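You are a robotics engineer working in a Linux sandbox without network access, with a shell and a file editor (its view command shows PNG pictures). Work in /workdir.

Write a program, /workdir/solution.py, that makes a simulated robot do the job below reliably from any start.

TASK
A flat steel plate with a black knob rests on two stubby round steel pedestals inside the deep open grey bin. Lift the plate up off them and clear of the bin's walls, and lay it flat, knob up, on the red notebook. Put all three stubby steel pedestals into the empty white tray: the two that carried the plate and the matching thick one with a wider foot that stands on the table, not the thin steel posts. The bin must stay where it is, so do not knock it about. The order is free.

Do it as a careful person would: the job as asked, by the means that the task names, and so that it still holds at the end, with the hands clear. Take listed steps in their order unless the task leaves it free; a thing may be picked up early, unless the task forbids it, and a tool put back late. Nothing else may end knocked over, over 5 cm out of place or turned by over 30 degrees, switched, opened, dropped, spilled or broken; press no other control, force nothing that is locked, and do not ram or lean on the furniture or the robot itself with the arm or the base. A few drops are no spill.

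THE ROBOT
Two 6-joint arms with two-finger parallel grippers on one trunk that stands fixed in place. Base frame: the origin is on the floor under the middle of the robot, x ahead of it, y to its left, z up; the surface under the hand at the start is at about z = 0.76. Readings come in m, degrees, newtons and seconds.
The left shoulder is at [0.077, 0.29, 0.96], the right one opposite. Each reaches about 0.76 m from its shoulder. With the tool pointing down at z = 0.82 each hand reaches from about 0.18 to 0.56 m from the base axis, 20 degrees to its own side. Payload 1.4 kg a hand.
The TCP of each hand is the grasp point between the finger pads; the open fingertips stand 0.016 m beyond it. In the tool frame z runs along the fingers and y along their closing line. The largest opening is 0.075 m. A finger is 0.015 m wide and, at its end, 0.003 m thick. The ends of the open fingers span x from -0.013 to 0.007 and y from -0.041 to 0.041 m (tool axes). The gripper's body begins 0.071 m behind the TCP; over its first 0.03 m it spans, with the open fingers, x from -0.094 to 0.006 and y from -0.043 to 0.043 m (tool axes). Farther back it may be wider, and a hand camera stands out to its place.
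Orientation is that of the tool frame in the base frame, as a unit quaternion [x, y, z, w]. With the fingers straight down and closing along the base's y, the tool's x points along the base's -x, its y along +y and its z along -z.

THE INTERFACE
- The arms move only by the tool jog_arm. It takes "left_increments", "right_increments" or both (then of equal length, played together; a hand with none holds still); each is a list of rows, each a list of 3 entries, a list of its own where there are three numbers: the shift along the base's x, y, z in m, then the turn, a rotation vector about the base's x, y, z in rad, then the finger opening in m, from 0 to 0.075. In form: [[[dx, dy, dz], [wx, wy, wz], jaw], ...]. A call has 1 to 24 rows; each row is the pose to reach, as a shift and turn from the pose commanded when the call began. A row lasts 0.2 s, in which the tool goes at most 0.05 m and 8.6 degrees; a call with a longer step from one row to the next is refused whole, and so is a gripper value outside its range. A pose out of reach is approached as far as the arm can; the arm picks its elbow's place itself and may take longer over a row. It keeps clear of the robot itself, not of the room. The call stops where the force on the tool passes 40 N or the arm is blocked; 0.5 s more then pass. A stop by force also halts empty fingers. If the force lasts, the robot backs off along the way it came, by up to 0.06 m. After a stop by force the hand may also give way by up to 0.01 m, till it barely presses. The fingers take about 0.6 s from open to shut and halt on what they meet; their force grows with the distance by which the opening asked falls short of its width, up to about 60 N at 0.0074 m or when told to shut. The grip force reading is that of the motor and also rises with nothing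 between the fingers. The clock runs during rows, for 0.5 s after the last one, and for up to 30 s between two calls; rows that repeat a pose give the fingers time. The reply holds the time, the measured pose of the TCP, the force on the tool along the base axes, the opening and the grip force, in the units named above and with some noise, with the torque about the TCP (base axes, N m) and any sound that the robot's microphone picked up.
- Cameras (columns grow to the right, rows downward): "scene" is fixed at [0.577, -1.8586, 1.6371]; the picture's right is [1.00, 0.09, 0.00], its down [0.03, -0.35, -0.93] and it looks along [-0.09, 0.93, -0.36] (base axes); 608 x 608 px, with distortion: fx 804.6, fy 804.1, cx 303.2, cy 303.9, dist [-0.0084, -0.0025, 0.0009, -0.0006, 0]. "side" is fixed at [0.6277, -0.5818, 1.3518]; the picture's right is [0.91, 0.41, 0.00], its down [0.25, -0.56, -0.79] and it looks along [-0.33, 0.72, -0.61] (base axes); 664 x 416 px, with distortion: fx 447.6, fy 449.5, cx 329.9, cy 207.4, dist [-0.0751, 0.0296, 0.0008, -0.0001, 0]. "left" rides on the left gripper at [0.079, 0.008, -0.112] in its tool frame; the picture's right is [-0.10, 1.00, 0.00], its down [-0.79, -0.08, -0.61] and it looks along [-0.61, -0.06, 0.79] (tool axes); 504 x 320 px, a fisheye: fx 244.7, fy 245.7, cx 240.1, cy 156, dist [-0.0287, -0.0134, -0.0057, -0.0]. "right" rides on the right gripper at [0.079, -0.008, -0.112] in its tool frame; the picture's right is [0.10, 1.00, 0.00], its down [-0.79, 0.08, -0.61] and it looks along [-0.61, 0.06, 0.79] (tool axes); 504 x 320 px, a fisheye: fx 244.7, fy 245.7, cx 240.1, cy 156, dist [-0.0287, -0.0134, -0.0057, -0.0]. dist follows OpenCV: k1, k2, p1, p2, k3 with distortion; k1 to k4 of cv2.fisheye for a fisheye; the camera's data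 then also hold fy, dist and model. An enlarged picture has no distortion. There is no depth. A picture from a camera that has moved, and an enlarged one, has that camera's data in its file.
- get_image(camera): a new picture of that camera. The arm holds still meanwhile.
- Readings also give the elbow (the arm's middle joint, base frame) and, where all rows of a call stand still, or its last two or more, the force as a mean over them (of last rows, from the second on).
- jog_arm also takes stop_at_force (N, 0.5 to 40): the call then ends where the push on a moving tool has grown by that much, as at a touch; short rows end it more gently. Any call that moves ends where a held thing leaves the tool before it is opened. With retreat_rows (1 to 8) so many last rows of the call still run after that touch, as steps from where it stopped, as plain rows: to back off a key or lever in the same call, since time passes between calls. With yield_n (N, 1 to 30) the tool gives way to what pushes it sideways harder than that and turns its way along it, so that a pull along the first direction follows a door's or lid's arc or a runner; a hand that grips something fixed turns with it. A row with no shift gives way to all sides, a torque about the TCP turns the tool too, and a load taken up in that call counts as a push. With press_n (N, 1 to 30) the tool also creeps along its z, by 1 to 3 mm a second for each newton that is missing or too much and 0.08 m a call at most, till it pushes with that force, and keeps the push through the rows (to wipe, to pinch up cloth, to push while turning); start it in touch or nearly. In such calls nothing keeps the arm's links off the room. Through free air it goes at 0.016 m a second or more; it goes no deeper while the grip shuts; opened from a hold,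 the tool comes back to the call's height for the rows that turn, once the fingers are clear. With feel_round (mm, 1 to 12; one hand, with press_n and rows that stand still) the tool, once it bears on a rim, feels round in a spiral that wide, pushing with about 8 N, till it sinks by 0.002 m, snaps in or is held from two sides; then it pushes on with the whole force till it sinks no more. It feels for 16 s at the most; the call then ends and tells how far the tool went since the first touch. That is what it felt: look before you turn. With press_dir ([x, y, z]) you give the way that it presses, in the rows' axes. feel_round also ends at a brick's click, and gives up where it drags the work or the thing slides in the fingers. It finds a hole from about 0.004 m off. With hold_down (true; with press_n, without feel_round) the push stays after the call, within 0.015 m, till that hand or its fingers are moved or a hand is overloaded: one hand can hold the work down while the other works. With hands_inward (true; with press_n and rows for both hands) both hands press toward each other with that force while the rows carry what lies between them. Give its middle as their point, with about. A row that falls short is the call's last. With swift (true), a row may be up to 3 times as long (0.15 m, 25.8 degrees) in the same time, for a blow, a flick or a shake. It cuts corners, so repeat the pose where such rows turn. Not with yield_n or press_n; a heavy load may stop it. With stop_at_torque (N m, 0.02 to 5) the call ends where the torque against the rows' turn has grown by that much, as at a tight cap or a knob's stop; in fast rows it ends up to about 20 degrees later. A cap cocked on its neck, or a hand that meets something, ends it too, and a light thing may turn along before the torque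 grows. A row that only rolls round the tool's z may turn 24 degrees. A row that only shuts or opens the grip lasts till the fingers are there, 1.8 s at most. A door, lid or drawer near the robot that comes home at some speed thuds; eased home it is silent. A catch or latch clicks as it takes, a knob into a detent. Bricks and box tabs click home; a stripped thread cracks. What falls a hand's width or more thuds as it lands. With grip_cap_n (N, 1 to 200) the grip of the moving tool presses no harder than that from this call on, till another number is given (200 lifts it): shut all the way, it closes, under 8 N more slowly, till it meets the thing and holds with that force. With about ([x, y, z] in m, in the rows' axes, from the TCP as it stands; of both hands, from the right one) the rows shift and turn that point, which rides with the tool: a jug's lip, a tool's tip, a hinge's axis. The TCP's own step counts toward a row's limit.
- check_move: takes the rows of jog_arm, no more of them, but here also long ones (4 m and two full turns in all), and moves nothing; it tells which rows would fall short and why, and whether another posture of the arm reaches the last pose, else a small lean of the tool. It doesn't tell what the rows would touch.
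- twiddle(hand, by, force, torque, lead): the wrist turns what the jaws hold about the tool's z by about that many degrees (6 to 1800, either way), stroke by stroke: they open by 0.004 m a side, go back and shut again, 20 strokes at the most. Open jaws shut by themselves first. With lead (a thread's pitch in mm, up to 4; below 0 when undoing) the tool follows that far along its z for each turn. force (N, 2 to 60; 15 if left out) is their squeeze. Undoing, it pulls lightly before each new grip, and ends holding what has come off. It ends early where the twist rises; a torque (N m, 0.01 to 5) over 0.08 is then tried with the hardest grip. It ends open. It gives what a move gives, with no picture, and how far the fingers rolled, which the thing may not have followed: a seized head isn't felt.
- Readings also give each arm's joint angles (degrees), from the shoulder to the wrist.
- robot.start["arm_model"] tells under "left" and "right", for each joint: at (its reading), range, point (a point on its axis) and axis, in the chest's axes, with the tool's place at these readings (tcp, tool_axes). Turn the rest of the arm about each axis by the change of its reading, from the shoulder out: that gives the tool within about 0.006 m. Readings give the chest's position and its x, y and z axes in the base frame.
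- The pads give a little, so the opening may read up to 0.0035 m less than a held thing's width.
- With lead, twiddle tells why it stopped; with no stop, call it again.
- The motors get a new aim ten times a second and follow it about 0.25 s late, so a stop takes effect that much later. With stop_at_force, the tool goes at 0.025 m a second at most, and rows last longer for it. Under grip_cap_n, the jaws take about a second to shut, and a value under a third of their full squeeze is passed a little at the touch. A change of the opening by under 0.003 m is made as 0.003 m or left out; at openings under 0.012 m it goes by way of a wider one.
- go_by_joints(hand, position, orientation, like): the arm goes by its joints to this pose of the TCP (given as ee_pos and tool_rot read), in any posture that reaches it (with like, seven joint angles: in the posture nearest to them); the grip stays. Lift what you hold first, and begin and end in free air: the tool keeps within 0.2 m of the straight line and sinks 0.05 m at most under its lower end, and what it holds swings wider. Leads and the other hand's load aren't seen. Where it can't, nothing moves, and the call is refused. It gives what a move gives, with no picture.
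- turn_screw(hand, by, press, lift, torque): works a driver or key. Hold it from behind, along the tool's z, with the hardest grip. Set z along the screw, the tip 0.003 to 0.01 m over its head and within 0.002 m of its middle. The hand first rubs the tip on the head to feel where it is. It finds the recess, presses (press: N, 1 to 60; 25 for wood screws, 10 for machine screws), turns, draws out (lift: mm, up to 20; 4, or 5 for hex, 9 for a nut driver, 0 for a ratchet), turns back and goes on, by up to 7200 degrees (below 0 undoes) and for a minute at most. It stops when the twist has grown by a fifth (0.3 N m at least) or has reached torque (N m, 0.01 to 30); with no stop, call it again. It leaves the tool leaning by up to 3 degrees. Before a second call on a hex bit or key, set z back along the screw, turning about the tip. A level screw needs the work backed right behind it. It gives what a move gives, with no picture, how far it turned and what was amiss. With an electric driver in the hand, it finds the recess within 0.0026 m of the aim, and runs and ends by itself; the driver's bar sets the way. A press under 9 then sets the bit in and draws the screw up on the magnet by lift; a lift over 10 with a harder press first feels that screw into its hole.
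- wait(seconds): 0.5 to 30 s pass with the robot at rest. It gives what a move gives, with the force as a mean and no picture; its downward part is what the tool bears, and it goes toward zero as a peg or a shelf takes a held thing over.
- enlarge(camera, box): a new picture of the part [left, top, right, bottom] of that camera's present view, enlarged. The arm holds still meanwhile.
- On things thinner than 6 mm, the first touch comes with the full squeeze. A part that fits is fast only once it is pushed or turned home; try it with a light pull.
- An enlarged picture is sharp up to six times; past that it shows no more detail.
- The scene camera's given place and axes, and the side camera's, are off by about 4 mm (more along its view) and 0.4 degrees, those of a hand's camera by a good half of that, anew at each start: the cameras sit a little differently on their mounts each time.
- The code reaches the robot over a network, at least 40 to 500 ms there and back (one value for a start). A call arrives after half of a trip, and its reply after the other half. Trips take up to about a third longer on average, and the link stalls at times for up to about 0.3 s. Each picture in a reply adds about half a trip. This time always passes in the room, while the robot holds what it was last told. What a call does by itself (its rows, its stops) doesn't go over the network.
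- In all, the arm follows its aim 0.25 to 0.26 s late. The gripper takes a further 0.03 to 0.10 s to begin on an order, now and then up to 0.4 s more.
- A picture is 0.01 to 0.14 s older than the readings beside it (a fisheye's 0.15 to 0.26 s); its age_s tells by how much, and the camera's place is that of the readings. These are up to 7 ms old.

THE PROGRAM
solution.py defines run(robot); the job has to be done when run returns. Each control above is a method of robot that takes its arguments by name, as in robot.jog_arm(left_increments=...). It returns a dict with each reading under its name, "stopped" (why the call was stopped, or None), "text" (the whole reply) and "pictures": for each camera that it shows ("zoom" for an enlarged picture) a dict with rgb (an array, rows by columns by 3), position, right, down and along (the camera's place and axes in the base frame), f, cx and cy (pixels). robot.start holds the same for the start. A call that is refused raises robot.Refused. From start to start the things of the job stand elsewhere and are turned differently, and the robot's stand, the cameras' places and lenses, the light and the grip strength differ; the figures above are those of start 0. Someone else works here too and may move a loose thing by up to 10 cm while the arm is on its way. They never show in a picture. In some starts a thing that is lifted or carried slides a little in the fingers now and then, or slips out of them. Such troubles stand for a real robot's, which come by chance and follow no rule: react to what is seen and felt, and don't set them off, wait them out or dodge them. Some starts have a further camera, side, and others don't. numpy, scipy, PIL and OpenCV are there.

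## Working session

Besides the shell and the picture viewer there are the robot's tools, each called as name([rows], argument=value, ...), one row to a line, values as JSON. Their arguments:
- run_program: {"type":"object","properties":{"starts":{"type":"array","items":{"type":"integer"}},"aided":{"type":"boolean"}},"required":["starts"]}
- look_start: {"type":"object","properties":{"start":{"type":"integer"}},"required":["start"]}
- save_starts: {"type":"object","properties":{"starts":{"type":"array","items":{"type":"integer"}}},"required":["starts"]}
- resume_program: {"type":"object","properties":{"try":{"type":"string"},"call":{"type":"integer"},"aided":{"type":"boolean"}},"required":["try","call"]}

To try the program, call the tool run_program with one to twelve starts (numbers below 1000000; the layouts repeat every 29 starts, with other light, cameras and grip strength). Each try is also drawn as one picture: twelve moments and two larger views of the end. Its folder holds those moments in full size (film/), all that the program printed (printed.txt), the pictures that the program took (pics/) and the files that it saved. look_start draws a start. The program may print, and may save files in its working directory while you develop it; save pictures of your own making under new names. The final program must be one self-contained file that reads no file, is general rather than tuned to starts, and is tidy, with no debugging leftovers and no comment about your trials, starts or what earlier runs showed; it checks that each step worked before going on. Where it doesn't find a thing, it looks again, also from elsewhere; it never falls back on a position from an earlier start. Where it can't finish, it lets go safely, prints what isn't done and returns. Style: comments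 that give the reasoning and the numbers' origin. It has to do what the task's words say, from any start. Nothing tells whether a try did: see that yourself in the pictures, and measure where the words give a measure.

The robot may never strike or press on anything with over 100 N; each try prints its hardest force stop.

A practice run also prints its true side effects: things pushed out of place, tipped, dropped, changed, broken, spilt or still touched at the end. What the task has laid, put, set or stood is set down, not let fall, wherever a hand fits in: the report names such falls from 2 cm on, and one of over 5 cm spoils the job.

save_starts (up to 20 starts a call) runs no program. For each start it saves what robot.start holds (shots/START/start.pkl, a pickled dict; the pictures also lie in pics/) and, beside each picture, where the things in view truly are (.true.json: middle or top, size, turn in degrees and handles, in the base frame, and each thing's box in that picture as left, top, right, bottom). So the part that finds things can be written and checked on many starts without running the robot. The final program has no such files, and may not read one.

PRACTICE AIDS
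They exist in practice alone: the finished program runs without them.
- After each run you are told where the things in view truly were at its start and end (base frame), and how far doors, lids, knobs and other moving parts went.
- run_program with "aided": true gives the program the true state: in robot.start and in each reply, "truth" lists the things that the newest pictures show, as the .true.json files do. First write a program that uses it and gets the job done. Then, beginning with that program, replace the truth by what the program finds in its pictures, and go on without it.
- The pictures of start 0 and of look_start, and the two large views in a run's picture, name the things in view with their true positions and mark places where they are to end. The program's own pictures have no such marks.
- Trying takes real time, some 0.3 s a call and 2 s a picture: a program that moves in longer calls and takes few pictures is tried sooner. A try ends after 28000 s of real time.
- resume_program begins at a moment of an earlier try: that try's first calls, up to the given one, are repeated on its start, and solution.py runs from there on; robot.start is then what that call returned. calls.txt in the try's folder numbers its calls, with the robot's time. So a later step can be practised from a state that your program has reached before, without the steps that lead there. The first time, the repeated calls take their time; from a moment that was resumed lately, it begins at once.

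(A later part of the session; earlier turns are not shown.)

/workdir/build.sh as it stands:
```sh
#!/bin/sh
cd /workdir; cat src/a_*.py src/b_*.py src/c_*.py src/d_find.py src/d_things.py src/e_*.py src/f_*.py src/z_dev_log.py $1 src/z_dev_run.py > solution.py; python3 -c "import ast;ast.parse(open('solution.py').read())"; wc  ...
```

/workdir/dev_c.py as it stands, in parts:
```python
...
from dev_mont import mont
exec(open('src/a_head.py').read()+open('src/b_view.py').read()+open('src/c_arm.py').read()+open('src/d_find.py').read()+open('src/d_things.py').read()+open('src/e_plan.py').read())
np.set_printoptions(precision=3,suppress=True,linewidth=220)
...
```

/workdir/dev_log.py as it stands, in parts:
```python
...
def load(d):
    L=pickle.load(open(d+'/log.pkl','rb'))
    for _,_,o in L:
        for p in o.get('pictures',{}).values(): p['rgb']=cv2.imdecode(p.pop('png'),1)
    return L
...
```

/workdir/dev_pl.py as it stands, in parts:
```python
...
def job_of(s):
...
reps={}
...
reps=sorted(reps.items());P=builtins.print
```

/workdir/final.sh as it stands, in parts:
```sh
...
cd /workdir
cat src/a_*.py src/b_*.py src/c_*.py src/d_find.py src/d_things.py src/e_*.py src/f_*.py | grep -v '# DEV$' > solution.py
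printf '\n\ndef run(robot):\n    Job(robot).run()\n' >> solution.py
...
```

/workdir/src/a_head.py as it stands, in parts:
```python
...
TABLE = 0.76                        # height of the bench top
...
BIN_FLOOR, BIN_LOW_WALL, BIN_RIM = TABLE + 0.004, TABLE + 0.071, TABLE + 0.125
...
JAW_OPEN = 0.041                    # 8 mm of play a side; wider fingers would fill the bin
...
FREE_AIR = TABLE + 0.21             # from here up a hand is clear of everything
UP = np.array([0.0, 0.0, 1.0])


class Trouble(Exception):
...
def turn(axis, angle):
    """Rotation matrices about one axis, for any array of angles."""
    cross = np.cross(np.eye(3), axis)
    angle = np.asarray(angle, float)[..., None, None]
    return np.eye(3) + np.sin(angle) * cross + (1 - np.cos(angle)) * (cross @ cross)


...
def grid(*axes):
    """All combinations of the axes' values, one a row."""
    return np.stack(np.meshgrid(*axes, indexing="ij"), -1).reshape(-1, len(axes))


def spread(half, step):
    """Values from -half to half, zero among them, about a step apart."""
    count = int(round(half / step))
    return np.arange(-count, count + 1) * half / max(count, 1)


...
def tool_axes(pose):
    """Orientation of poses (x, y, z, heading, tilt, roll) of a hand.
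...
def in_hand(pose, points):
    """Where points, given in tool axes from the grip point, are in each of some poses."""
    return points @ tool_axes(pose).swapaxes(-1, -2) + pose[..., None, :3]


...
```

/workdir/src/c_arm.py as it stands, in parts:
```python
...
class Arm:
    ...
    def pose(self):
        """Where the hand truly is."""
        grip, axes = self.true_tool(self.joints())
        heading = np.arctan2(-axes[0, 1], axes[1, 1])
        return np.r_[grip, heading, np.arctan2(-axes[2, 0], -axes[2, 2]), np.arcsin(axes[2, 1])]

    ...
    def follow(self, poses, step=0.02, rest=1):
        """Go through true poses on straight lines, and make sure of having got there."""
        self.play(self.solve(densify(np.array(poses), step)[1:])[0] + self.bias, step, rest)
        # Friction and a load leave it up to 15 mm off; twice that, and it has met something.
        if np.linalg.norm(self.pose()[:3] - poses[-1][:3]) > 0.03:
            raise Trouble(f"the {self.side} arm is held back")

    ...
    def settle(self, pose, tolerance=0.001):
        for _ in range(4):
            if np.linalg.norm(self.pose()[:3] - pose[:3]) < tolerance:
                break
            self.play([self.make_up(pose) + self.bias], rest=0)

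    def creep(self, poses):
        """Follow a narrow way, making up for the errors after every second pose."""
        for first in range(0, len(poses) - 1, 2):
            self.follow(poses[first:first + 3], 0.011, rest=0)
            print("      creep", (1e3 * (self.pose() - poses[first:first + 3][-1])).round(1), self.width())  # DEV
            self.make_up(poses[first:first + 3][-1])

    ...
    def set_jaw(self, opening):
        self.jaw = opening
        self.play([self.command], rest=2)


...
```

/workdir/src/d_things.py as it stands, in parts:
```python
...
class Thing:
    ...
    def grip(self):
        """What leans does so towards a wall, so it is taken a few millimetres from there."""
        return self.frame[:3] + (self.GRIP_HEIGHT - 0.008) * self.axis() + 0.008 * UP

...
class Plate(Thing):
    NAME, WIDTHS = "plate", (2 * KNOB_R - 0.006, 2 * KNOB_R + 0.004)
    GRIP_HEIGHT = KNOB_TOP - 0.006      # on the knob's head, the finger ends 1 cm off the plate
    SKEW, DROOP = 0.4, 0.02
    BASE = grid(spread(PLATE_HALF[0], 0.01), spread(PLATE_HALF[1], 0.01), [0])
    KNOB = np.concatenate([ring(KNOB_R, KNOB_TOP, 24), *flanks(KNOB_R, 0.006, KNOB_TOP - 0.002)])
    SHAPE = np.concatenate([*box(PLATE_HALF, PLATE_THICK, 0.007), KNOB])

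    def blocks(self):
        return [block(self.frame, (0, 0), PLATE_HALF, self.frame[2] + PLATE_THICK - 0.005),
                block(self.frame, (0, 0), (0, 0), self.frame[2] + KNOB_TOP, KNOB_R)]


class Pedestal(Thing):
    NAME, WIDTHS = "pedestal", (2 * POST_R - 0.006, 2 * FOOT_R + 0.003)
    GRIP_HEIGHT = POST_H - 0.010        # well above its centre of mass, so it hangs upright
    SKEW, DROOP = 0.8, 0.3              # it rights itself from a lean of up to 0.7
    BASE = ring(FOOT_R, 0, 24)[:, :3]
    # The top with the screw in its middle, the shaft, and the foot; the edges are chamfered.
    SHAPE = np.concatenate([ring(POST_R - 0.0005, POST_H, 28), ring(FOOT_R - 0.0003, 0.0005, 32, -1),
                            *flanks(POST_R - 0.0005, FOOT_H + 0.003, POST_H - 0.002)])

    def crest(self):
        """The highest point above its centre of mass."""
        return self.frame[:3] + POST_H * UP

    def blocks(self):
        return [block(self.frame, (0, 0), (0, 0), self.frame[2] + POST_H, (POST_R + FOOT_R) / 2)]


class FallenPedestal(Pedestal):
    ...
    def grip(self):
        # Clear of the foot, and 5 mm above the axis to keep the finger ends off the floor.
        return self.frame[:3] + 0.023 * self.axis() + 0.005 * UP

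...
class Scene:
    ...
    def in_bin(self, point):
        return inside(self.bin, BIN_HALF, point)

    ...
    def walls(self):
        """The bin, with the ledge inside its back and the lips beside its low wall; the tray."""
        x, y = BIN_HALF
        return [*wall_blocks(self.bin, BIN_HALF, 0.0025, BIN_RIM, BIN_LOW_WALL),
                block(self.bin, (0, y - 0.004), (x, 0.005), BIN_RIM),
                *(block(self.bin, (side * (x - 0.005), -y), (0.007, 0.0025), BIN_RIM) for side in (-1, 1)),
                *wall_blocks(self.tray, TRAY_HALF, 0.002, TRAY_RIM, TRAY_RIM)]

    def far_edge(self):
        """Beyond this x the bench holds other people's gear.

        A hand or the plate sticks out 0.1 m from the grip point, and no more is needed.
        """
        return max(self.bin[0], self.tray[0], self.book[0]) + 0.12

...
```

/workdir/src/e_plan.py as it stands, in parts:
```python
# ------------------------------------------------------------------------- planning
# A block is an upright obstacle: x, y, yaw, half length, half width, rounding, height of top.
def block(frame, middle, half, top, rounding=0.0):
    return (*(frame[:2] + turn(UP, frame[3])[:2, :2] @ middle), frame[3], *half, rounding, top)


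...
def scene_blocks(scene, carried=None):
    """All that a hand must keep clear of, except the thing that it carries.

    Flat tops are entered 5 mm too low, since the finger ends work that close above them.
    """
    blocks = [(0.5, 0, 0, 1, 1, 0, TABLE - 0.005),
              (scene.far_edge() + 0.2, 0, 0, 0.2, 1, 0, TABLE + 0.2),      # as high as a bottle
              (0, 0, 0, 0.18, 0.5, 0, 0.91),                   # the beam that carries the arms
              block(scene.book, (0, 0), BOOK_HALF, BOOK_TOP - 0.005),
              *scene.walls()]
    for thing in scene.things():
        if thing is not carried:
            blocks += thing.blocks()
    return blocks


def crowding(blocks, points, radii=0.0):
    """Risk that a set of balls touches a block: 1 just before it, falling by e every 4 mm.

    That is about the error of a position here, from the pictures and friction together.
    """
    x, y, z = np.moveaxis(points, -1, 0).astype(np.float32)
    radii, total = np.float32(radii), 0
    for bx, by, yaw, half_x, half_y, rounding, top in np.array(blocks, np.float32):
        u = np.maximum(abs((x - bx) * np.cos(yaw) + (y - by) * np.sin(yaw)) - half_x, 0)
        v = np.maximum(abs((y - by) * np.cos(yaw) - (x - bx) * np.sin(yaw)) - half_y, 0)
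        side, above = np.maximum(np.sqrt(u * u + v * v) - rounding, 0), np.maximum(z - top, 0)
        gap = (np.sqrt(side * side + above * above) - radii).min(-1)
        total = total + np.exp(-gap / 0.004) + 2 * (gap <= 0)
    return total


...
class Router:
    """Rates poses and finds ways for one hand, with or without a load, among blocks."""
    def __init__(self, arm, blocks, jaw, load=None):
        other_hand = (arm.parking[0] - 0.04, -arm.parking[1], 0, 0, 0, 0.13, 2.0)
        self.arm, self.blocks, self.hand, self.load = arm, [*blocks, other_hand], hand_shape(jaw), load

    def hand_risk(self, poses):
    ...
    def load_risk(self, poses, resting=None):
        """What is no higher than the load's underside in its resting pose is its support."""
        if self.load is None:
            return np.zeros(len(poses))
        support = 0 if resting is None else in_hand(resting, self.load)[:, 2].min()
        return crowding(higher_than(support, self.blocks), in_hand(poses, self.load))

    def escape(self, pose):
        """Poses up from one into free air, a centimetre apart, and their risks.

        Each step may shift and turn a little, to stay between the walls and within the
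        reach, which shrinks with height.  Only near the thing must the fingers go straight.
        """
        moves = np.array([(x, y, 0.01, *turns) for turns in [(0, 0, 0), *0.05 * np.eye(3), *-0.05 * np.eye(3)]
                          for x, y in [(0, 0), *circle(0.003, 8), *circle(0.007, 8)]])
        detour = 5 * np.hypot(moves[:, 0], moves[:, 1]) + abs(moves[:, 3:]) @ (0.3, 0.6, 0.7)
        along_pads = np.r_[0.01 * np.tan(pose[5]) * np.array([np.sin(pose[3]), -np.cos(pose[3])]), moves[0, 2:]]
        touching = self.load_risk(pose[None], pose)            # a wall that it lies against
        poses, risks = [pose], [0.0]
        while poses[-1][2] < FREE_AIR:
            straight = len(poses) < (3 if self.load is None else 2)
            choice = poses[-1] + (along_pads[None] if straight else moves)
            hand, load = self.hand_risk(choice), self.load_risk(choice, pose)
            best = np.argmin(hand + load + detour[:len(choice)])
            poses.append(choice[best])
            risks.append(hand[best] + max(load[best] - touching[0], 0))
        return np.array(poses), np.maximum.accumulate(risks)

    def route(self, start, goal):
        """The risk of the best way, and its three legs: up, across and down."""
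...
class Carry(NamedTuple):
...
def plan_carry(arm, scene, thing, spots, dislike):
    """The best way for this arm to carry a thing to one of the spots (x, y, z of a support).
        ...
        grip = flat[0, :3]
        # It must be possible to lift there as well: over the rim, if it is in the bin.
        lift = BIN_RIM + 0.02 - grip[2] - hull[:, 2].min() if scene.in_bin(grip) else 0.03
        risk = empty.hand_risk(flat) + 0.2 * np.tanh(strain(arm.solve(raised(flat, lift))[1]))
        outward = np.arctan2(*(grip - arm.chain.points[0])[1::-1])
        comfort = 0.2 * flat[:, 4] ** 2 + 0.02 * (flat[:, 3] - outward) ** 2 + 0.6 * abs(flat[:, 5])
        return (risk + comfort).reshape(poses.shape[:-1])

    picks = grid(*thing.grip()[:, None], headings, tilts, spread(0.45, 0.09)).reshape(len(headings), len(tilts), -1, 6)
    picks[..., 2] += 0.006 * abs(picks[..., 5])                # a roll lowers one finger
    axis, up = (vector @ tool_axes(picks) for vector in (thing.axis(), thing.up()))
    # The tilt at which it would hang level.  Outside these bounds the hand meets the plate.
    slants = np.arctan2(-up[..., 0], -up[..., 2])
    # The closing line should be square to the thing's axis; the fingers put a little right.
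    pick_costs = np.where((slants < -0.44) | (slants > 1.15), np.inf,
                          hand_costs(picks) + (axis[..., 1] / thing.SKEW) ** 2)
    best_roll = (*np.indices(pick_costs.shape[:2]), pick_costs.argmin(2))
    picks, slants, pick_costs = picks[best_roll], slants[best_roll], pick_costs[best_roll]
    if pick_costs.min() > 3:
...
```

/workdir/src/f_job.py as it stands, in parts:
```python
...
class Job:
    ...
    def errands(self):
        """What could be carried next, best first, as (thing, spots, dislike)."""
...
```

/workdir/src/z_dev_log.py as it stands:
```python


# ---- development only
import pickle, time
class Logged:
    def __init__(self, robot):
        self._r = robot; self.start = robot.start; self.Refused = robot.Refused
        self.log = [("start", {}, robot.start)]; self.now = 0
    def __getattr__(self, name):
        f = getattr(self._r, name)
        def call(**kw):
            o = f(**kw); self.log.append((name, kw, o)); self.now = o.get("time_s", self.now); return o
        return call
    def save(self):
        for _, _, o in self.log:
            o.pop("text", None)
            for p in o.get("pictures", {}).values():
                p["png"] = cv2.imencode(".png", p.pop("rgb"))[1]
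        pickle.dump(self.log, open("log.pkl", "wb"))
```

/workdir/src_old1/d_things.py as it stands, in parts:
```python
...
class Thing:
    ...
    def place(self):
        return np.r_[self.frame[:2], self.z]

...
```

View /workdir/v/m.png

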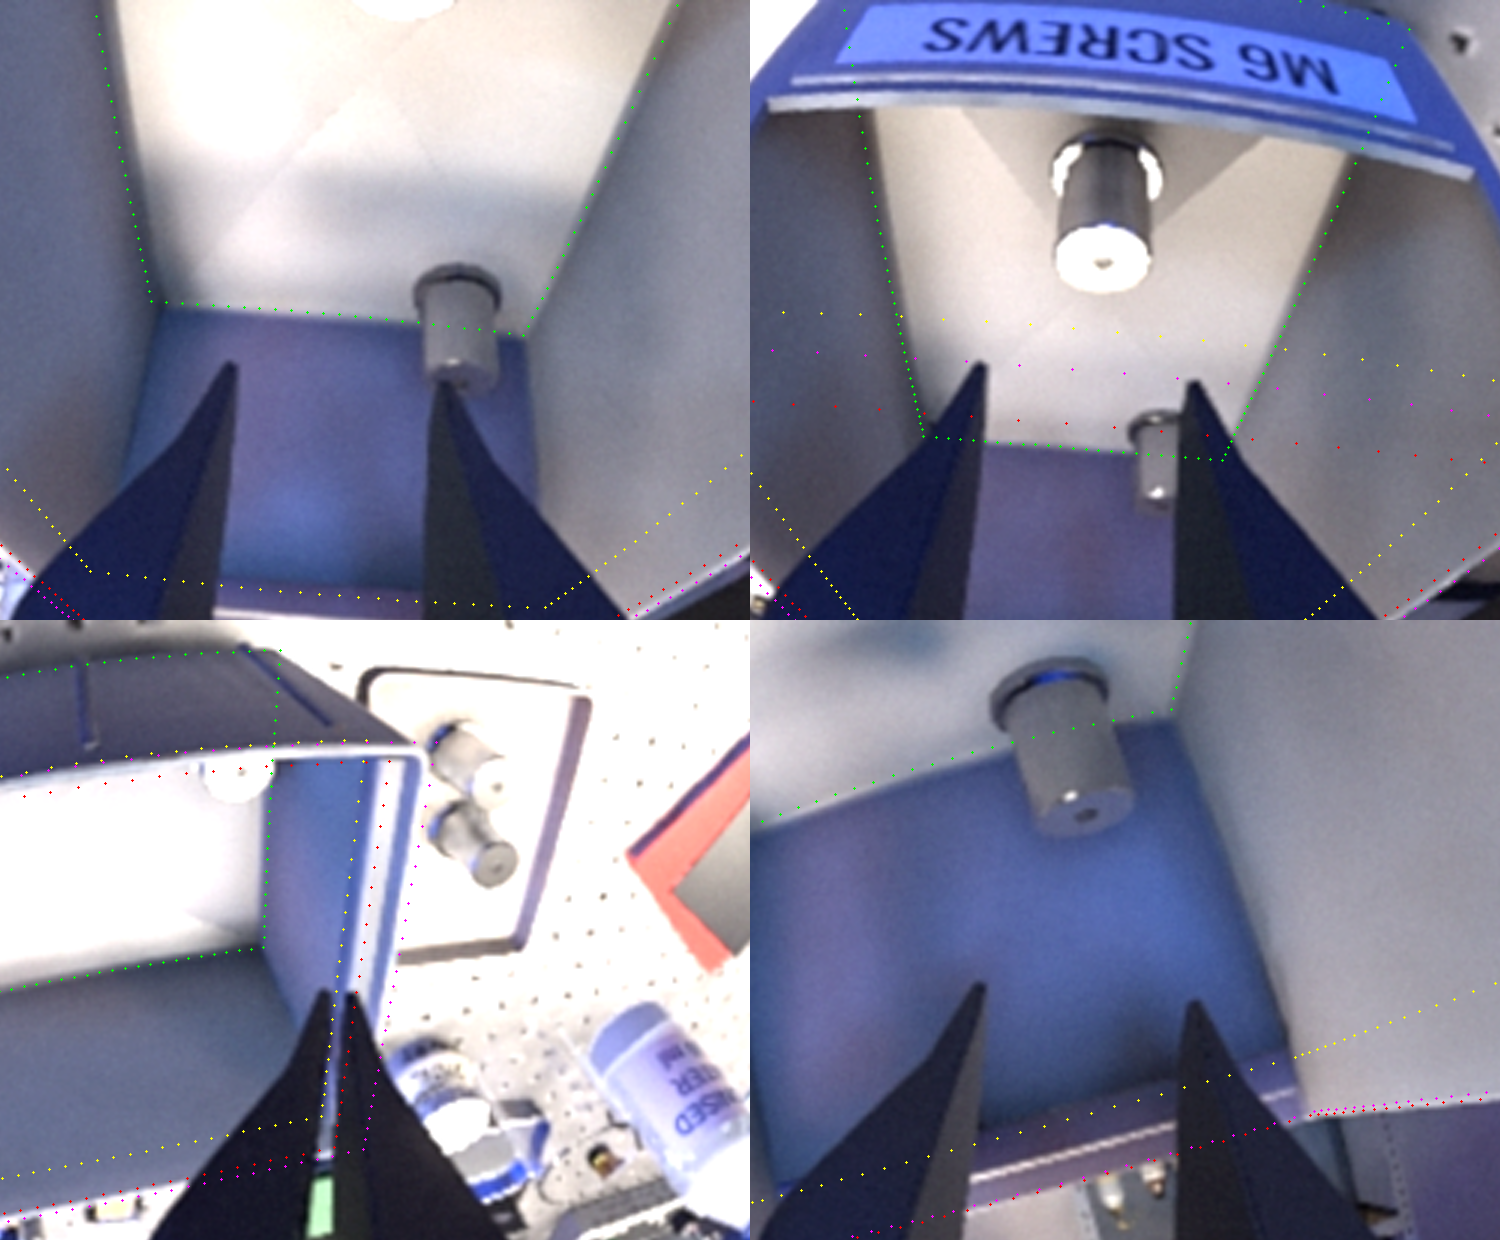

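```bash
cd /workdir && python3 - <<'EOF'
def sub(p,old,new):
    s=open(p).read();assert s.count(old)==1,(p,old,s.count(old));open(p,'w').write(s.replace(old,new))
e='src/e_plan.py';d='src/d_things.py'
sub(e,'''# A block is an upright obstacle: x, y, yaw, half length, half width, rounding, height of top.
def block(frame, middle, half, top, rounding=0.0):
    return (*(frame[:2] + turn(UP, frame[3])[:2, :2] @ middle), frame[3], *half, rounding, top)
''','''def block(frame, middle, half, top, rounding=0.0, bottom=0.0):
    """An upright obstacle, whose plan is a rectangle in that frame, grown by the rounding."""
    return (*(frame[:2] + turn(UP, frame[3])[:2, :2] @ middle), frame[3], *half, rounding, top, bottom)
''')
sub(e,'''    blocks = [(0.5, 0, 0, 1, 1, 0, TABLE - 0.005),
              (scene.far_edge() + 0.2, 0, 0, 0.2, 1, 0, TABLE + 0.2),      # as high as a bottle
              (0, 0, 0, 0.18, 0.5, 0, 0.91),                   # the beam that carries the arms
''','''    blocks = [block(BASE, (0.5, 0), (1, 1), TABLE - 0.005),
              block(BASE, (scene.far_edge() + 0.2, 0), (0.2, 1), TABLE + 0.2),     # a bottle's height
              block(BASE, (0, 0), (0.18, 0.5), 0.91),          # the beam that carries the arms
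''')
sub(e,'''rounding, top in np.array''','''rounding, top, bottom in np.array''')
sub(e,'''        side, above = np.maximum(np.sqrt(u * u + v * v) - rounding, 0), np.maximum(z - top, 0)
        gap = (np.sqrt(side * side + above * above) - radii).min(-1)
''','''        side, height = np.maximum(np.sqrt(u * u + v * v) - rounding, 0), z - z.clip(bottom, top)
        gap = (np.sqrt(side * side + height * height) - radii).min(-1)
''')
sub(e,'(arm.parking[0] - 0.04, -arm.parking[1], 0, 0, 0, 0.13, 2.0)','block(BASE, (arm.parking[0] - 0.04, -arm.parking[1]), (0, 0), 2.0, 0.13)')
sub(e,'''        along_pads = np.r_[0.01 * np.tan(pose[5]) * np.array([np.sin(pose[3]), -np.cos(pose[3])]), moves[0, 2:]]
''','')
sub(e,'(along_pads[None] if straight else moves)','(moves[:1] if straight else moves)')
sub(e,'''    picks = grid(*thing.grip()[:, None], headings, tilts, spread(0.45, 0.09)).reshape(len(headings), len(tilts), -1, 6)
    picks[..., 2] += 0.006 * abs(picks[..., 5])                # a roll lowers one finger
''','''    picks = grid(*thing.grip()[:, None], headings, tilts, spread(0.63, 0.09))
    # A roll lowers one finger and swings both ends towards the wall: the hand makes up for it.
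    heading, roll = picks[:, 3], picks[:, 5]
    picks[:, :3] += np.c_[thing.SWAY * np.sin(roll) * np.sin(heading),
                          -thing.SWAY * np.sin(roll) * np.cos(heading), 0.006 * abs(roll)]
    picks = picks.reshape(len(headings), len(tilts), -1, 6)
''')
sub(d,'''(x, 0.005), BIN_RIM),''','''(x, 0.005), BIN_RIM, bottom=BIN_RIM - 0.016),''')
sub(d,'''    SKEW, DROOP = 0.4, 0.02
''','''    SKEW, DROOP, SWAY = 0.4, 0.02, 0.006
''')
sub(d,'''    SKEW, DROOP = 0.8, 0.3              # it rights itself from a lean of up to 0.7
''','''    SKEW, DROOP, SWAY = 0.8, 0.3, 0.016     # it rights itself from a lean of up to 0.7
''')
sub('src/a_head.py','''UP = np.array([0.0, 0.0, 1.0])
''','''UP = np.array([0.0, 0.0, 1.0])
BASE = np.zeros(6)                  # the robot's own frame
''')
EOF
cat > dev_p6.py <<'EOF'
exec(open('dev_pl.py').read())
X,Y=map(float,sys.argv[1:3])
for B,s in [reps[int(a)] for a in sys.argv[3:]]:
  row=[]
  for x,y in [(x,y) for x in(-X,X) for y in (-Y,-.04,.04,Y)]+[(0,-Y),(0,Y)]:
        J=job_of(s);sc=J.scene;sc.plate=Plate(sc.book+[0,0,.013,0,0,0]);th=Pedestal(sc.bin+[x,y,.004,0,0,0]);sc.pedestals=[th]
        best=Carry()
        for thing,spots,dis in J.errands():
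            for arm in (J.right,J.left):
                c=plan_carry(arm,sc,th,spots[::4],dis)
                if c.cost<best.cost: best=c
            if best.risk<.6: break
        row.append(' ---- ' if best.arm is None else '%s%s%4.2f'%(best.arm.side[0],'T' if best.place[2]-in_hand(best.place,best.load)[:,2].min()<9 and in_hand(best.place,best.load)[:,2].min()>.762 else 'b',min(best.risk,9)))
  P(B,*row,flush=True)
EOF
export OMP_NUM_THREADS=1 OPENBLAS_NUM_THREADS=1; (timeout 570 python3 dev_p6.py .046 .09 0 2 4 > v/p9a.txt &  timeout 570 python3 dev_p6.py .046 .09 6 8 5 > v/p9b.txt; wait); cat v/p9a.txt v/p9b.txt
```

```text
(0.45, -0.2) rT0.68 rT0.05 rT0.06 rT0.55 rT0.46 rT0.40 rb0.40 rb0.40 rT0.06 rb0.08
(0.45, -0.1) rb0.61 rT0.24 lT0.15 rT0.55 rT0.38 rT0.42 rT0.65 rT0.59 lT0.19 rb0.23
(0.5, -0.15) rb0.69 rT0.16 rT0.16 rT0.55 rb0.46 rT0.42 rb0.41 rb0.42 rT0.14 rb0.10
(0.55, -0.2) rb0.69 rT0.21 rT0.21 rb0.55 rb0.46 rT0.42 rT0.65 rb0.51 rT0.14 rT0.63
(0.55, -0.1) rb1.85 rb0.11 rb0.13 rb0.54 rT0.84 rT0.46 rb0.45 rb0.46 rT0.37 rb0.18
(0.5, -0.1) rb0.69 lT0.26 rb0.04 rb0.45 rb0.46 rT0.44 rb0.37 rb0.41 rT0.23 rb0.17
```

```bash
cd /workdir && export OMP_NUM_THREADS=1 OPENBLAS_NUM_THREADS=1; (timeout 570 python3 dev_p6.py .051 .095 1 4 7 > v/p9a.txt &  timeout 570 python3 dev_p9.py 2 24 > v/p9b.txt; wait); cat v/p9a.txt; sed 's/  */ /g' v/p9b.txt | sort
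```

```text
(0.45, -0.15)  ----  rT0.16 rT0.16 rb1.20 rT0.99 rT0.76 rb0.87 rb1.17 rT0.16 rb0.37
(0.5, -0.15)  ----  rT0.26 rT0.26 rb1.23 rb0.99 rT0.78 rb0.87 rb1.11 rT0.34 rb0.29
(0.55, -0.15)  ----  rT0.56 rT0.22 rb1.24 rT1.45 rT0.78 rb0.86 rb1.10 rT0.47 rb0.31
(0.45, -0.1) [ 0.043 -0.06 ] yaw 216 r [ 55. 36. -21.] skew 20 risk 0.74 T
(0.45, -0.1) [ 0.045 -0.067] yaw 237 r [ 65. 28. -26.] skew 10 risk 0.56 T
(0.45, -0.1) [-0.006 -0.022] yaw 18 l [ 40. 8. -21.] skew 18 risk 1.00 T
(0.45, -0.1) [-0.049 0.054] yaw 75 ----
(0.45, -0.2) [-0.045 -0.013] yaw 300 r [-50. 0. -15.] skew 8 risk 1.29 T
(0.5, -0.1) [-0.033 0.094] yaw 39 ----
(0.5, -0.1) [-0.053 -0.087] yaw 248 ----
(0.5, -0.1) [0.027 0.086] yaw 221 ----
(0.5, -0.1) [0.046 0.048] yaw 181 ----
(0.5, -0.15) [ 0.052 -0.021] yaw 306 r [110. 36. -36.] skew 9 risk 1.41 T
(0.5, -0.2) [ 0.045 -0.079] yaw 188 ----
(0.5, -0.2) [-0.012 0.006] yaw 67 r [80. 16. 5.] skew 13 risk 0.14 T
(0.5, -0.2) [-0.046 0.023] yaw 62 r [80. 16. 21.] skew 19 risk 1.04 T
(0.55, -0.1) [ 0.021 -0.02 ] yaw 213 r [ 65. 36. -10.] skew 32 risk 0.44 T
(0.55, -0.1) [ 0.055 -0.041] yaw 282 ----
(0.55, -0.15) [ 0.029 -0.069] yaw 107 r [-70. 48. 10.] skew 1 risk 0.15 T
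(0.55, -0.15) [ 0.042 -0.054] yaw 182 ----
(0.55, -0.15) [ 0.054 -0.055] yaw 2 ----
(0.55, -0.15) [-0.002 0.066] yaw 310 r [100. 48. -5.] skew 29 risk 0.41 T
(0.55, -0.15) [-0.043 0.091] yaw 40 ----
(0.55, -0.2) [ 0.008 -0.088] yaw 152 ----
(0.55, -0.2) [-0.024 -0.094] yaw 221 ----
(0.55, -0.2) [0.044 0.066] yaw 164 ----
(0.55, -0.2) [0.056 0.073] yaw 279 ----
```

```bash
cd /workdir && cat > src/z_dev_drop2.py <<'EOF'

def inject():
    """practice only: leave bin pedestals at the walls or toppled, again and again"""
    deliver = Job.deliver
    st = dict(n=0, rng=None)
    def deliver2(self, arm, router, start, place):
        if st["rng"] is None:
            st["rng"] = np.random.default_rng(SEED + int(self.robot.start["pictures"]["left"]["rgb"].sum()))
        rng, sc = st["rng"], self.scene
        if not (st["n"] < len(MODES) and len(router.load) < 100 and sc.in_bin(start)):
            return deliver(self, arm, router, start, place)
        mode = MODES[st["n"]]
        empty = Router(arm, router.blocks[:-1], JAW_OPEN)
        lying = abs((router.load[:24].mean(0) @ tool_axes(start).T)[2]) < 0.012
        down_axis = router.load[:24].mean(0); down_axis /= np.linalg.norm(down_axis)
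        goal = None
        for _ in range(12):
            if mode == "wall" and not lying:
                x, y = rng.choice([-1, 1]) * rng.uniform(0.04, 0.05), rng.choice([-1, 1, 1]) * rng.uniform(0.03, 0.093)
                P = grid([sc.bin[0] + x], [sc.bin[1] + y], [BIN_FLOOR + 0.03], spread(2.1, 0.09), place[4] + spread(0.21, 0.07), spread(0.54, 0.09))
                P[:, :3] += np.c_[0.016 * np.sin(P[:, 5]) * np.sin(P[:, 3]), -0.016 * np.sin(P[:, 5]) * np.cos(P[:, 3]), 0 * P[:, 0]]
                P[:, 2] += BIN_FLOOR + 0.002 - in_hand(P, router.load)[..., 2].min(1)
                cost = empty.hand_risk(P) + abs(P[:, 5]) + abs(P[:, 4] - place[4])
            else:
                P = np.c_[sc.bin[:2] + rng.uniform(-1, 1, (3000, 2)) * (0.045, 0.08), np.full(3000, BIN_FLOOR + 0.05), rng.uniform(-2, 2, 3000), rng.uniform(-0.4, 1.1, 3000), rng.uniform(-0.8, 0.8, 3000)]
                P = P[(tool_axes(P) @ down_axis)[:, 2] > -0.62]
                cost = np.maximum(empty.hand_risk(P) + router.load_risk(P), 0.3)
            if len(P) and cost.min() < 1.6:
                g = P[cost.argmin()]
                if router.route(start, g)[0] < 1.6:
                    goal = g
                    break
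        if goal is None:
            return deliver(self, arm, router, start, place)
        st["n"] += 1
        _, (up, across, down) = router.route(start, goal)
        arm.creep(up); arm.follow(across); arm.creep(down); arm.settle(goal)
        arm.set_jaw(JAW_OPEN)
        print("INJECTED", mode, (goal - np.r_[sc.bin[:2], 0, 0, 0, 0]).round(3))
    Job.deliver = deliver2
SEED, MODES = 0, ["wall", "wall", "wall", "topple", "topple", "topple"]
inject()
EOF
./build.sh src/z_dev_drop2.py
```

```text
1559 solution.py
```

run_program(starts=[2,7,19], aided=true)

```text
start 2: the program ran to its end; ended at 1645 s after 796 calls; force stops 0; side effects: none; picture: runs/018_start2/film.png
truly, at the start (base frame, m): bath lid middle [0.45, -0.105, 0.816], turned -90.0 degrees; notebook middle [0.457, 0.311, 0.766], turned 175.0 degrees; drying tray top [0.46, 0.1, 0.761], turned 0.0 degrees; tall pedestal middle [0.331, 0.019, 0.779], turned 128.0 degrees; drying tray middle [0.46, 0.1, 0.769], turned 0.0 degrees; parts bin middle [0.45, -0.1, 0.822], turned 0.0 degrees; lid middle [0.62, 0.11, 0.81], turned -90.0 degrees; lid middle [0.635, 0.285, 0.943], turned -90.0 degrees; crystal jar middle [0.62, 0.11, 0.786], turned -90.0 degrees; thumbscrew middle [0.608, 0.033, 0.775], turned -90.0 degrees; doubling crystal middle [0.62, 0.11, 0.769], turned -70.0 degrees; lab beaker middle [0.635, 0.19, 0.807], turned -90.0 degrees; upper mirror knob middle [0.617, -0.332, 0.862], turned to 0.0 degrees (shut 0.0, open 120.0); cured mirror middle [0.583, -0.5, 0.768], turned -98.0 degrees; thumbscrew middle [0.608, -0.013, 0.775], turned -90.0 degrees; deionised water bottle middle [0.635, 0.285, 0.854], turned -90.0 degrees
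truly, at the end (base frame, m): bath lid middle [0.457, 0.313, 0.787], turned -95.0 degrees; notebook middle [0.457, 0.311, 0.766], turned 175.0 degrees; tall pedestal middle [0.511, 0.088, 0.783], turned 29.0 degrees; drying tray top [0.46, 0.1, 0.761], turned 0.0 degrees; tall pedestal middle [0.415, 0.109, 0.778], turned 110.0 degrees; tall pedestal middle [0.468, 0.106, 0.783], turned 80.0 degrees; upper mirror knob middle [0.617, -0.332, 0.862], turned to 0.0 degrees (shut 0.0, open 120.0); cured mirror middle [0.583, -0.5, 0.768], turned -98.0 degrees; lid middle [0.635, 0.285, 0.943], turned -90.0 degrees; waveplate lever middle [0.663, -0.529, 0.854], turned to -0.0 degrees (shut 0.0, open 46.0); lower mirror knob middle [0.641, -0.308, 0.828], turned to 0.0 degrees (shut 0.0, open 120.0); hex key middle [0.585, -0.64, 0.762], turned -90.0 degrees; deionised water bottle middle [0.635, 0.285, 0.854], turned -90.0 degrees; parts bin middle [0.455, -0.1, 0.822], turned -1.0 degrees
truly, parts that move: upper mirror knob turns from 0 (shut) to 120 (open) degrees: 0 at the start, 0 to 0 on the way, 0 at the end; waveplate lever turns from 0 (shut) to 46 (open) degrees: -0 at the start, -0 to -0 on the way, -0 at the end; lower mirror knob turns from 0 (shut) to 120 (open) degrees: 0 at the start, 0 to 0 on the way, 0 at the end
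INJECTED wall [-0.041 -0.053  0.798 -0.183  0.209 -0.54 ]
INJECTED wall [ 0.039  0.033  0.798  1.643  0.419 -0.45 ]
441s Trouble: the right arm stopped in row 4 (right hand): the held thing left the tool; the commanded pose is now the measured one.
673s Trouble: the right arm stopped in row 3 (right hand): the held thing left the tool; the commanded pose is now the measured one.
INJECTED topple [ 0.006 -0.013  0.814  1.221  0.654 -0.099]
INJECTED topple [-0.009 -0.029  0.814  1.447  0.233  0.088]
INJECTED topple [ 0.02  -0.013  0.814  1.514 -0.058 -0.289]
1318s Trouble: there is no safe way to go on.
Done: the plate lies on the notebook and three pedestals are in the tray.

start 7: the program ran to its end; ended at 1498 s after 757 calls; force stops 0; side effects: none; picture: runs/018_start7/film.png
truly, at the start (base frame, m): bath lid middle [0.5, -0.155, 0.816], turned -90.0 degrees; notebook middle [0.441, 0.283, 0.766], turned -27.0 degrees; drying tray top [0.51, 0.05, 0.761], turned 0.0 degrees; tall pedestal middle [0.398, 0.014, 0.779], turned -6.0 degrees; parts bin middle [0.5, -0.15, 0.822], turned 0.0 degrees; drying tray middle [0.51, 0.05, 0.769], turned 0.0 degrees; long optical post middle [0.66, -0.17, 0.803], turned -90.0 degrees; short optical post middle [0.66, -0.21, 0.791], turned -90.0 degrees; post rack middle [0.66, -0.23, 0.773], turned -90.0 degrees; thumbscrew middle [0.658, -0.063, 0.775], turned -90.0 degrees; upper mirror knob middle [0.667, -0.382, 0.862], turned to 0.0 degrees (shut 0.0, open 120.0); thumbscrew middle [0.682, -0.086, 0.775], turned -90.0 degrees; screw tray middle [0.67, -0.05, 0.771], turned -90.0 degrees; thumbscrew middle [0.658, -0.017, 0.775], turned -90.0 degrees; lid middle [0.685, 0.235, 0.943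], turned -90.0 degrees; lower mirror knob middle [0.691, -0.358, 0.828], turned to 0.0 degrees (shut 0.0, open 120.0)
truly, at the end (base frame, m): bath lid middle [0.451, 0.281, 0.787], turned -119.0 degrees; notebook middle [0.441, 0.283, 0.766], turned -27.0 degrees; tall pedestal middle [0.477, 0.044, 0.778], turned -74.0 degrees; drying tray top [0.511, 0.05, 0.761], turned 0.0 degrees; tall pedestal middle [0.555, 0.039, 0.783], turned 20.0 degrees; tall pedestal middle [0.513, 0.06, 0.783], turned -47.0 degrees; upper mirror knob middle [0.667, -0.382, 0.862], turned to 0.0 degrees (shut 0.0, open 120.0); cured mirror middle [0.633, -0.55, 0.768], turned -98.0 degrees; parts bin middle [0.508, -0.153, 0.822], turned 4.0 degrees
truly, parts that move: upper mirror knob turns from 0 (shut) to 120 (open) degrees: 0 at the start, 0 to 0 on the way, 0 at the end; lower mirror knob turns from 0 (shut) to 120 (open) degrees: 0 at the start, 0 to 0 on the way, 0 at the end
285s Trouble: the pedestal is no longer there.
388s Trouble: the right arm stopped in row 3 (right hand): the held thing left the tool; the commanded pose is now the measured one.
INJECTED wall [-0.046  0.048  0.796  0.     0.069  0.   ]
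INJECTED wall [-0.042  0.065  0.797  0.     0.     0.27 ]
INJECTED topple [ 0.023 -0.058  0.814  1.255  0.949 -0.265]
INJECTED topple [ 0.036 -0.001  0.814  1.325  0.817 -0.588]
INJECTED topple [-0.01  -0.045  0.814  1.569  0.444  0.277]
1248s Trouble: there is no safe way to go on.
1311s Trouble: there is no safe way to go on.
Done: the plate lies on the notebook and three pedestals are in the tray.

start 19: the program ran to its end; ended at 1608 s after 791 calls; force stops 0; side effects: none; picture: runs/018_start19/film.png
truly, at the start (base frame, m): bath lid middle [0.55, -0.155, 0.816], turned -90.0 degrees; notebook middle [0.521, 0.315, 0.766], turned 56.0 degrees; drying tray top [0.56, 0.05, 0.761], turned 0.0 degrees; tall pedestal middle [0.418, 0.01, 0.779], turned -160.0 degrees; drying tray middle [0.56, 0.05, 0.769], turned 0.0 degrees; lid middle [0.735, 0.235, 0.943], turned -90.0 degrees; deionised water bottle middle [0.735, 0.235, 0.854], turned -90.0 degrees; parts bin middle [0.55, -0.15, 0.822], turned 0.0 degrees; lid middle [0.72, 0.06, 0.81], turned -90.0 degrees; lab beaker middle [0.735, 0.14, 0.807], turned -90.0 degrees; crystal jar middle [0.72, 0.06, 0.786], turned -90.0 degrees; thumbscrew middle [0.708, -0.017, 0.775], turned -90.0 degrees
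truly, at the end (base frame, m): bath lid middle [0.53, 0.319, 0.787], turned 145.0 degrees; notebook middle [0.521, 0.315, 0.766], turned 56.0 degrees; tall pedestal middle [0.522, 0.044, 0.778], turned 112.0 degrees; drying tray top [0.56, 0.05, 0.761], turned 0.0 degrees; tall pedestal middle [0.607, 0.065, 0.783], turned -174.0 degrees; tall pedestal middle [0.566, 0.047, 0.783], turned -130.0 degrees
truly, parts that move: upper mirror knob turns from 0 (shut) to 120 (open) degrees: 0 at the start, 0 to 0 on the way, 0 at the end; lower mirror knob turns from 0 (shut) to 120 (open) degrees: 0 at the start, 0 to 0 on the way, 0 at the end
302s Trouble: the pedestal is no longer there.
INJECTED wall [ 0.042 -0.055  0.798  1.187  0.628 -0.54 ]
579s Trouble: there is no safe way to go on.
INJECTED wall [-0.038  0.057  0.798  1.643  0.699  0.27 ]
INJECTED wall [ 0.036  0.033  0.798 -1.552 -0.07   0.36 ]
INJECTED topple [-0.013 -0.044  0.814  1.157 -0.361 -0.372]
INJECTED topple [-0.007 -0.023  0.814  0.515  0.269 -0.25 ]
INJECTED topple [-0.006  0.017  0.814 -1.302  0.197  0.097]
1415s Trouble: there is no safe way to go on.
Done: the plate lies on the notebook and three pedestals are in the tray.
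```

```bash
cd /workdir && ls && ls runs | tail -8 && wc -l src/*.py && cat final.sh build.sh dev_n.sh
```

```text
build.sh
cache
dev_c.py
dev_cache.py
dev_cam.py
dev_cmd.py
dev_f1.py
dev_f2.py
dev_g1.py
dev_g10.py
dev_g11.py
dev_g12.py
dev_g13.py
dev_g14.py
dev_g15.py
dev_g16.py
dev_g2.py
dev_g3.py
dev_g4.py
dev_g5.py
dev_g6.py
dev_g7.py
dev_g8.py
dev_g9.py
dev_h1.py
dev_head.py
dev_kin.py
dev_lay.py
dev_log.py
dev_m1.py
dev_mont.py
dev_n.sh
dev_p1.py
dev_p10.py
dev_p11.py
dev_p2.py
dev_p3.py
dev_p4.py
dev_p5.py
dev_p6.py
dev_p7.py
dev_p8.py
dev_p9.py
dev_pl.py
dev_r1.py
dev_r2.py
dev_r3.py
dev_rep.py
dev_s1.py
dev_s2.py
dev_s3.py
dev_t1.py
dev_t10.py
dev_t2.py
dev_t3.py
dev_t4.py
dev_t5.py
dev_t6.py
dev_t7.py
dev_t8.py
dev_t9.py
dev_tr.py
dev_truth.py
dev_v1.py
dev_v2.py
dev_z1.py
dev_z2.py
final.sh
pics
runs
shots
solution.py
src
src_old1
src_old2
start0
v
015_start28
016_start28
017_start19
017_start28
017_start7
018_start19
018_start2
018_start7
  111 src/a_head.py
  132 src/b_view.py
  331 src/c_arm.py
  157 src/d_find.py
  234 src/d_things.py
  218 src/e_plan.py
  300 src/f_job.py
   27 src/z_dev_drop.py
   42 src/z_dev_drop2.py
   19 src/z_dev_log.py
   15 src/z_dev_run.py
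   26 src/z_dev_survey.py
 1612 total
#!/bin/sh
cd /workdir
cat src/a_*.py src/b_*.py src/c_*.py src/d_find.py src/d_things.py src/e_*.py src/f_*.py | grep -v '# DEV$' > solution.py
printf '\n\ndef run(robot):\n    Job(robot).run()\n' >> solution.py
python3 -c "import ast;ast.parse(open('solution.py').read())"; wc -l solution.py; grep -n "DEV\|robot.now" solution.py; awk 'length>110{print FILENAME": "FNR": "length}' solution.py
#!/bin/sh
cd /workdir; cat src/a_*.py src/b_*.py src/c_*.py src/d_find.py src/d_things.py src/e_*.py src/f_*.py src/z_dev_log.py $1 src/z_dev_run.py > solution.py; python3 -c "import ast;ast.parse(open('solution.py').read())"; wc -l solution.py
#!/bin/sh
# short digest of runs' notes
for d in "$@"; do echo "== $d"; grep -E "CARRY|Trouble|Putting|hover|grip|open|Done|Not done" $d/notes.txt | sed 's/  */ /g; s/\.00[0-9]//g' | cut -c1-150; done
```

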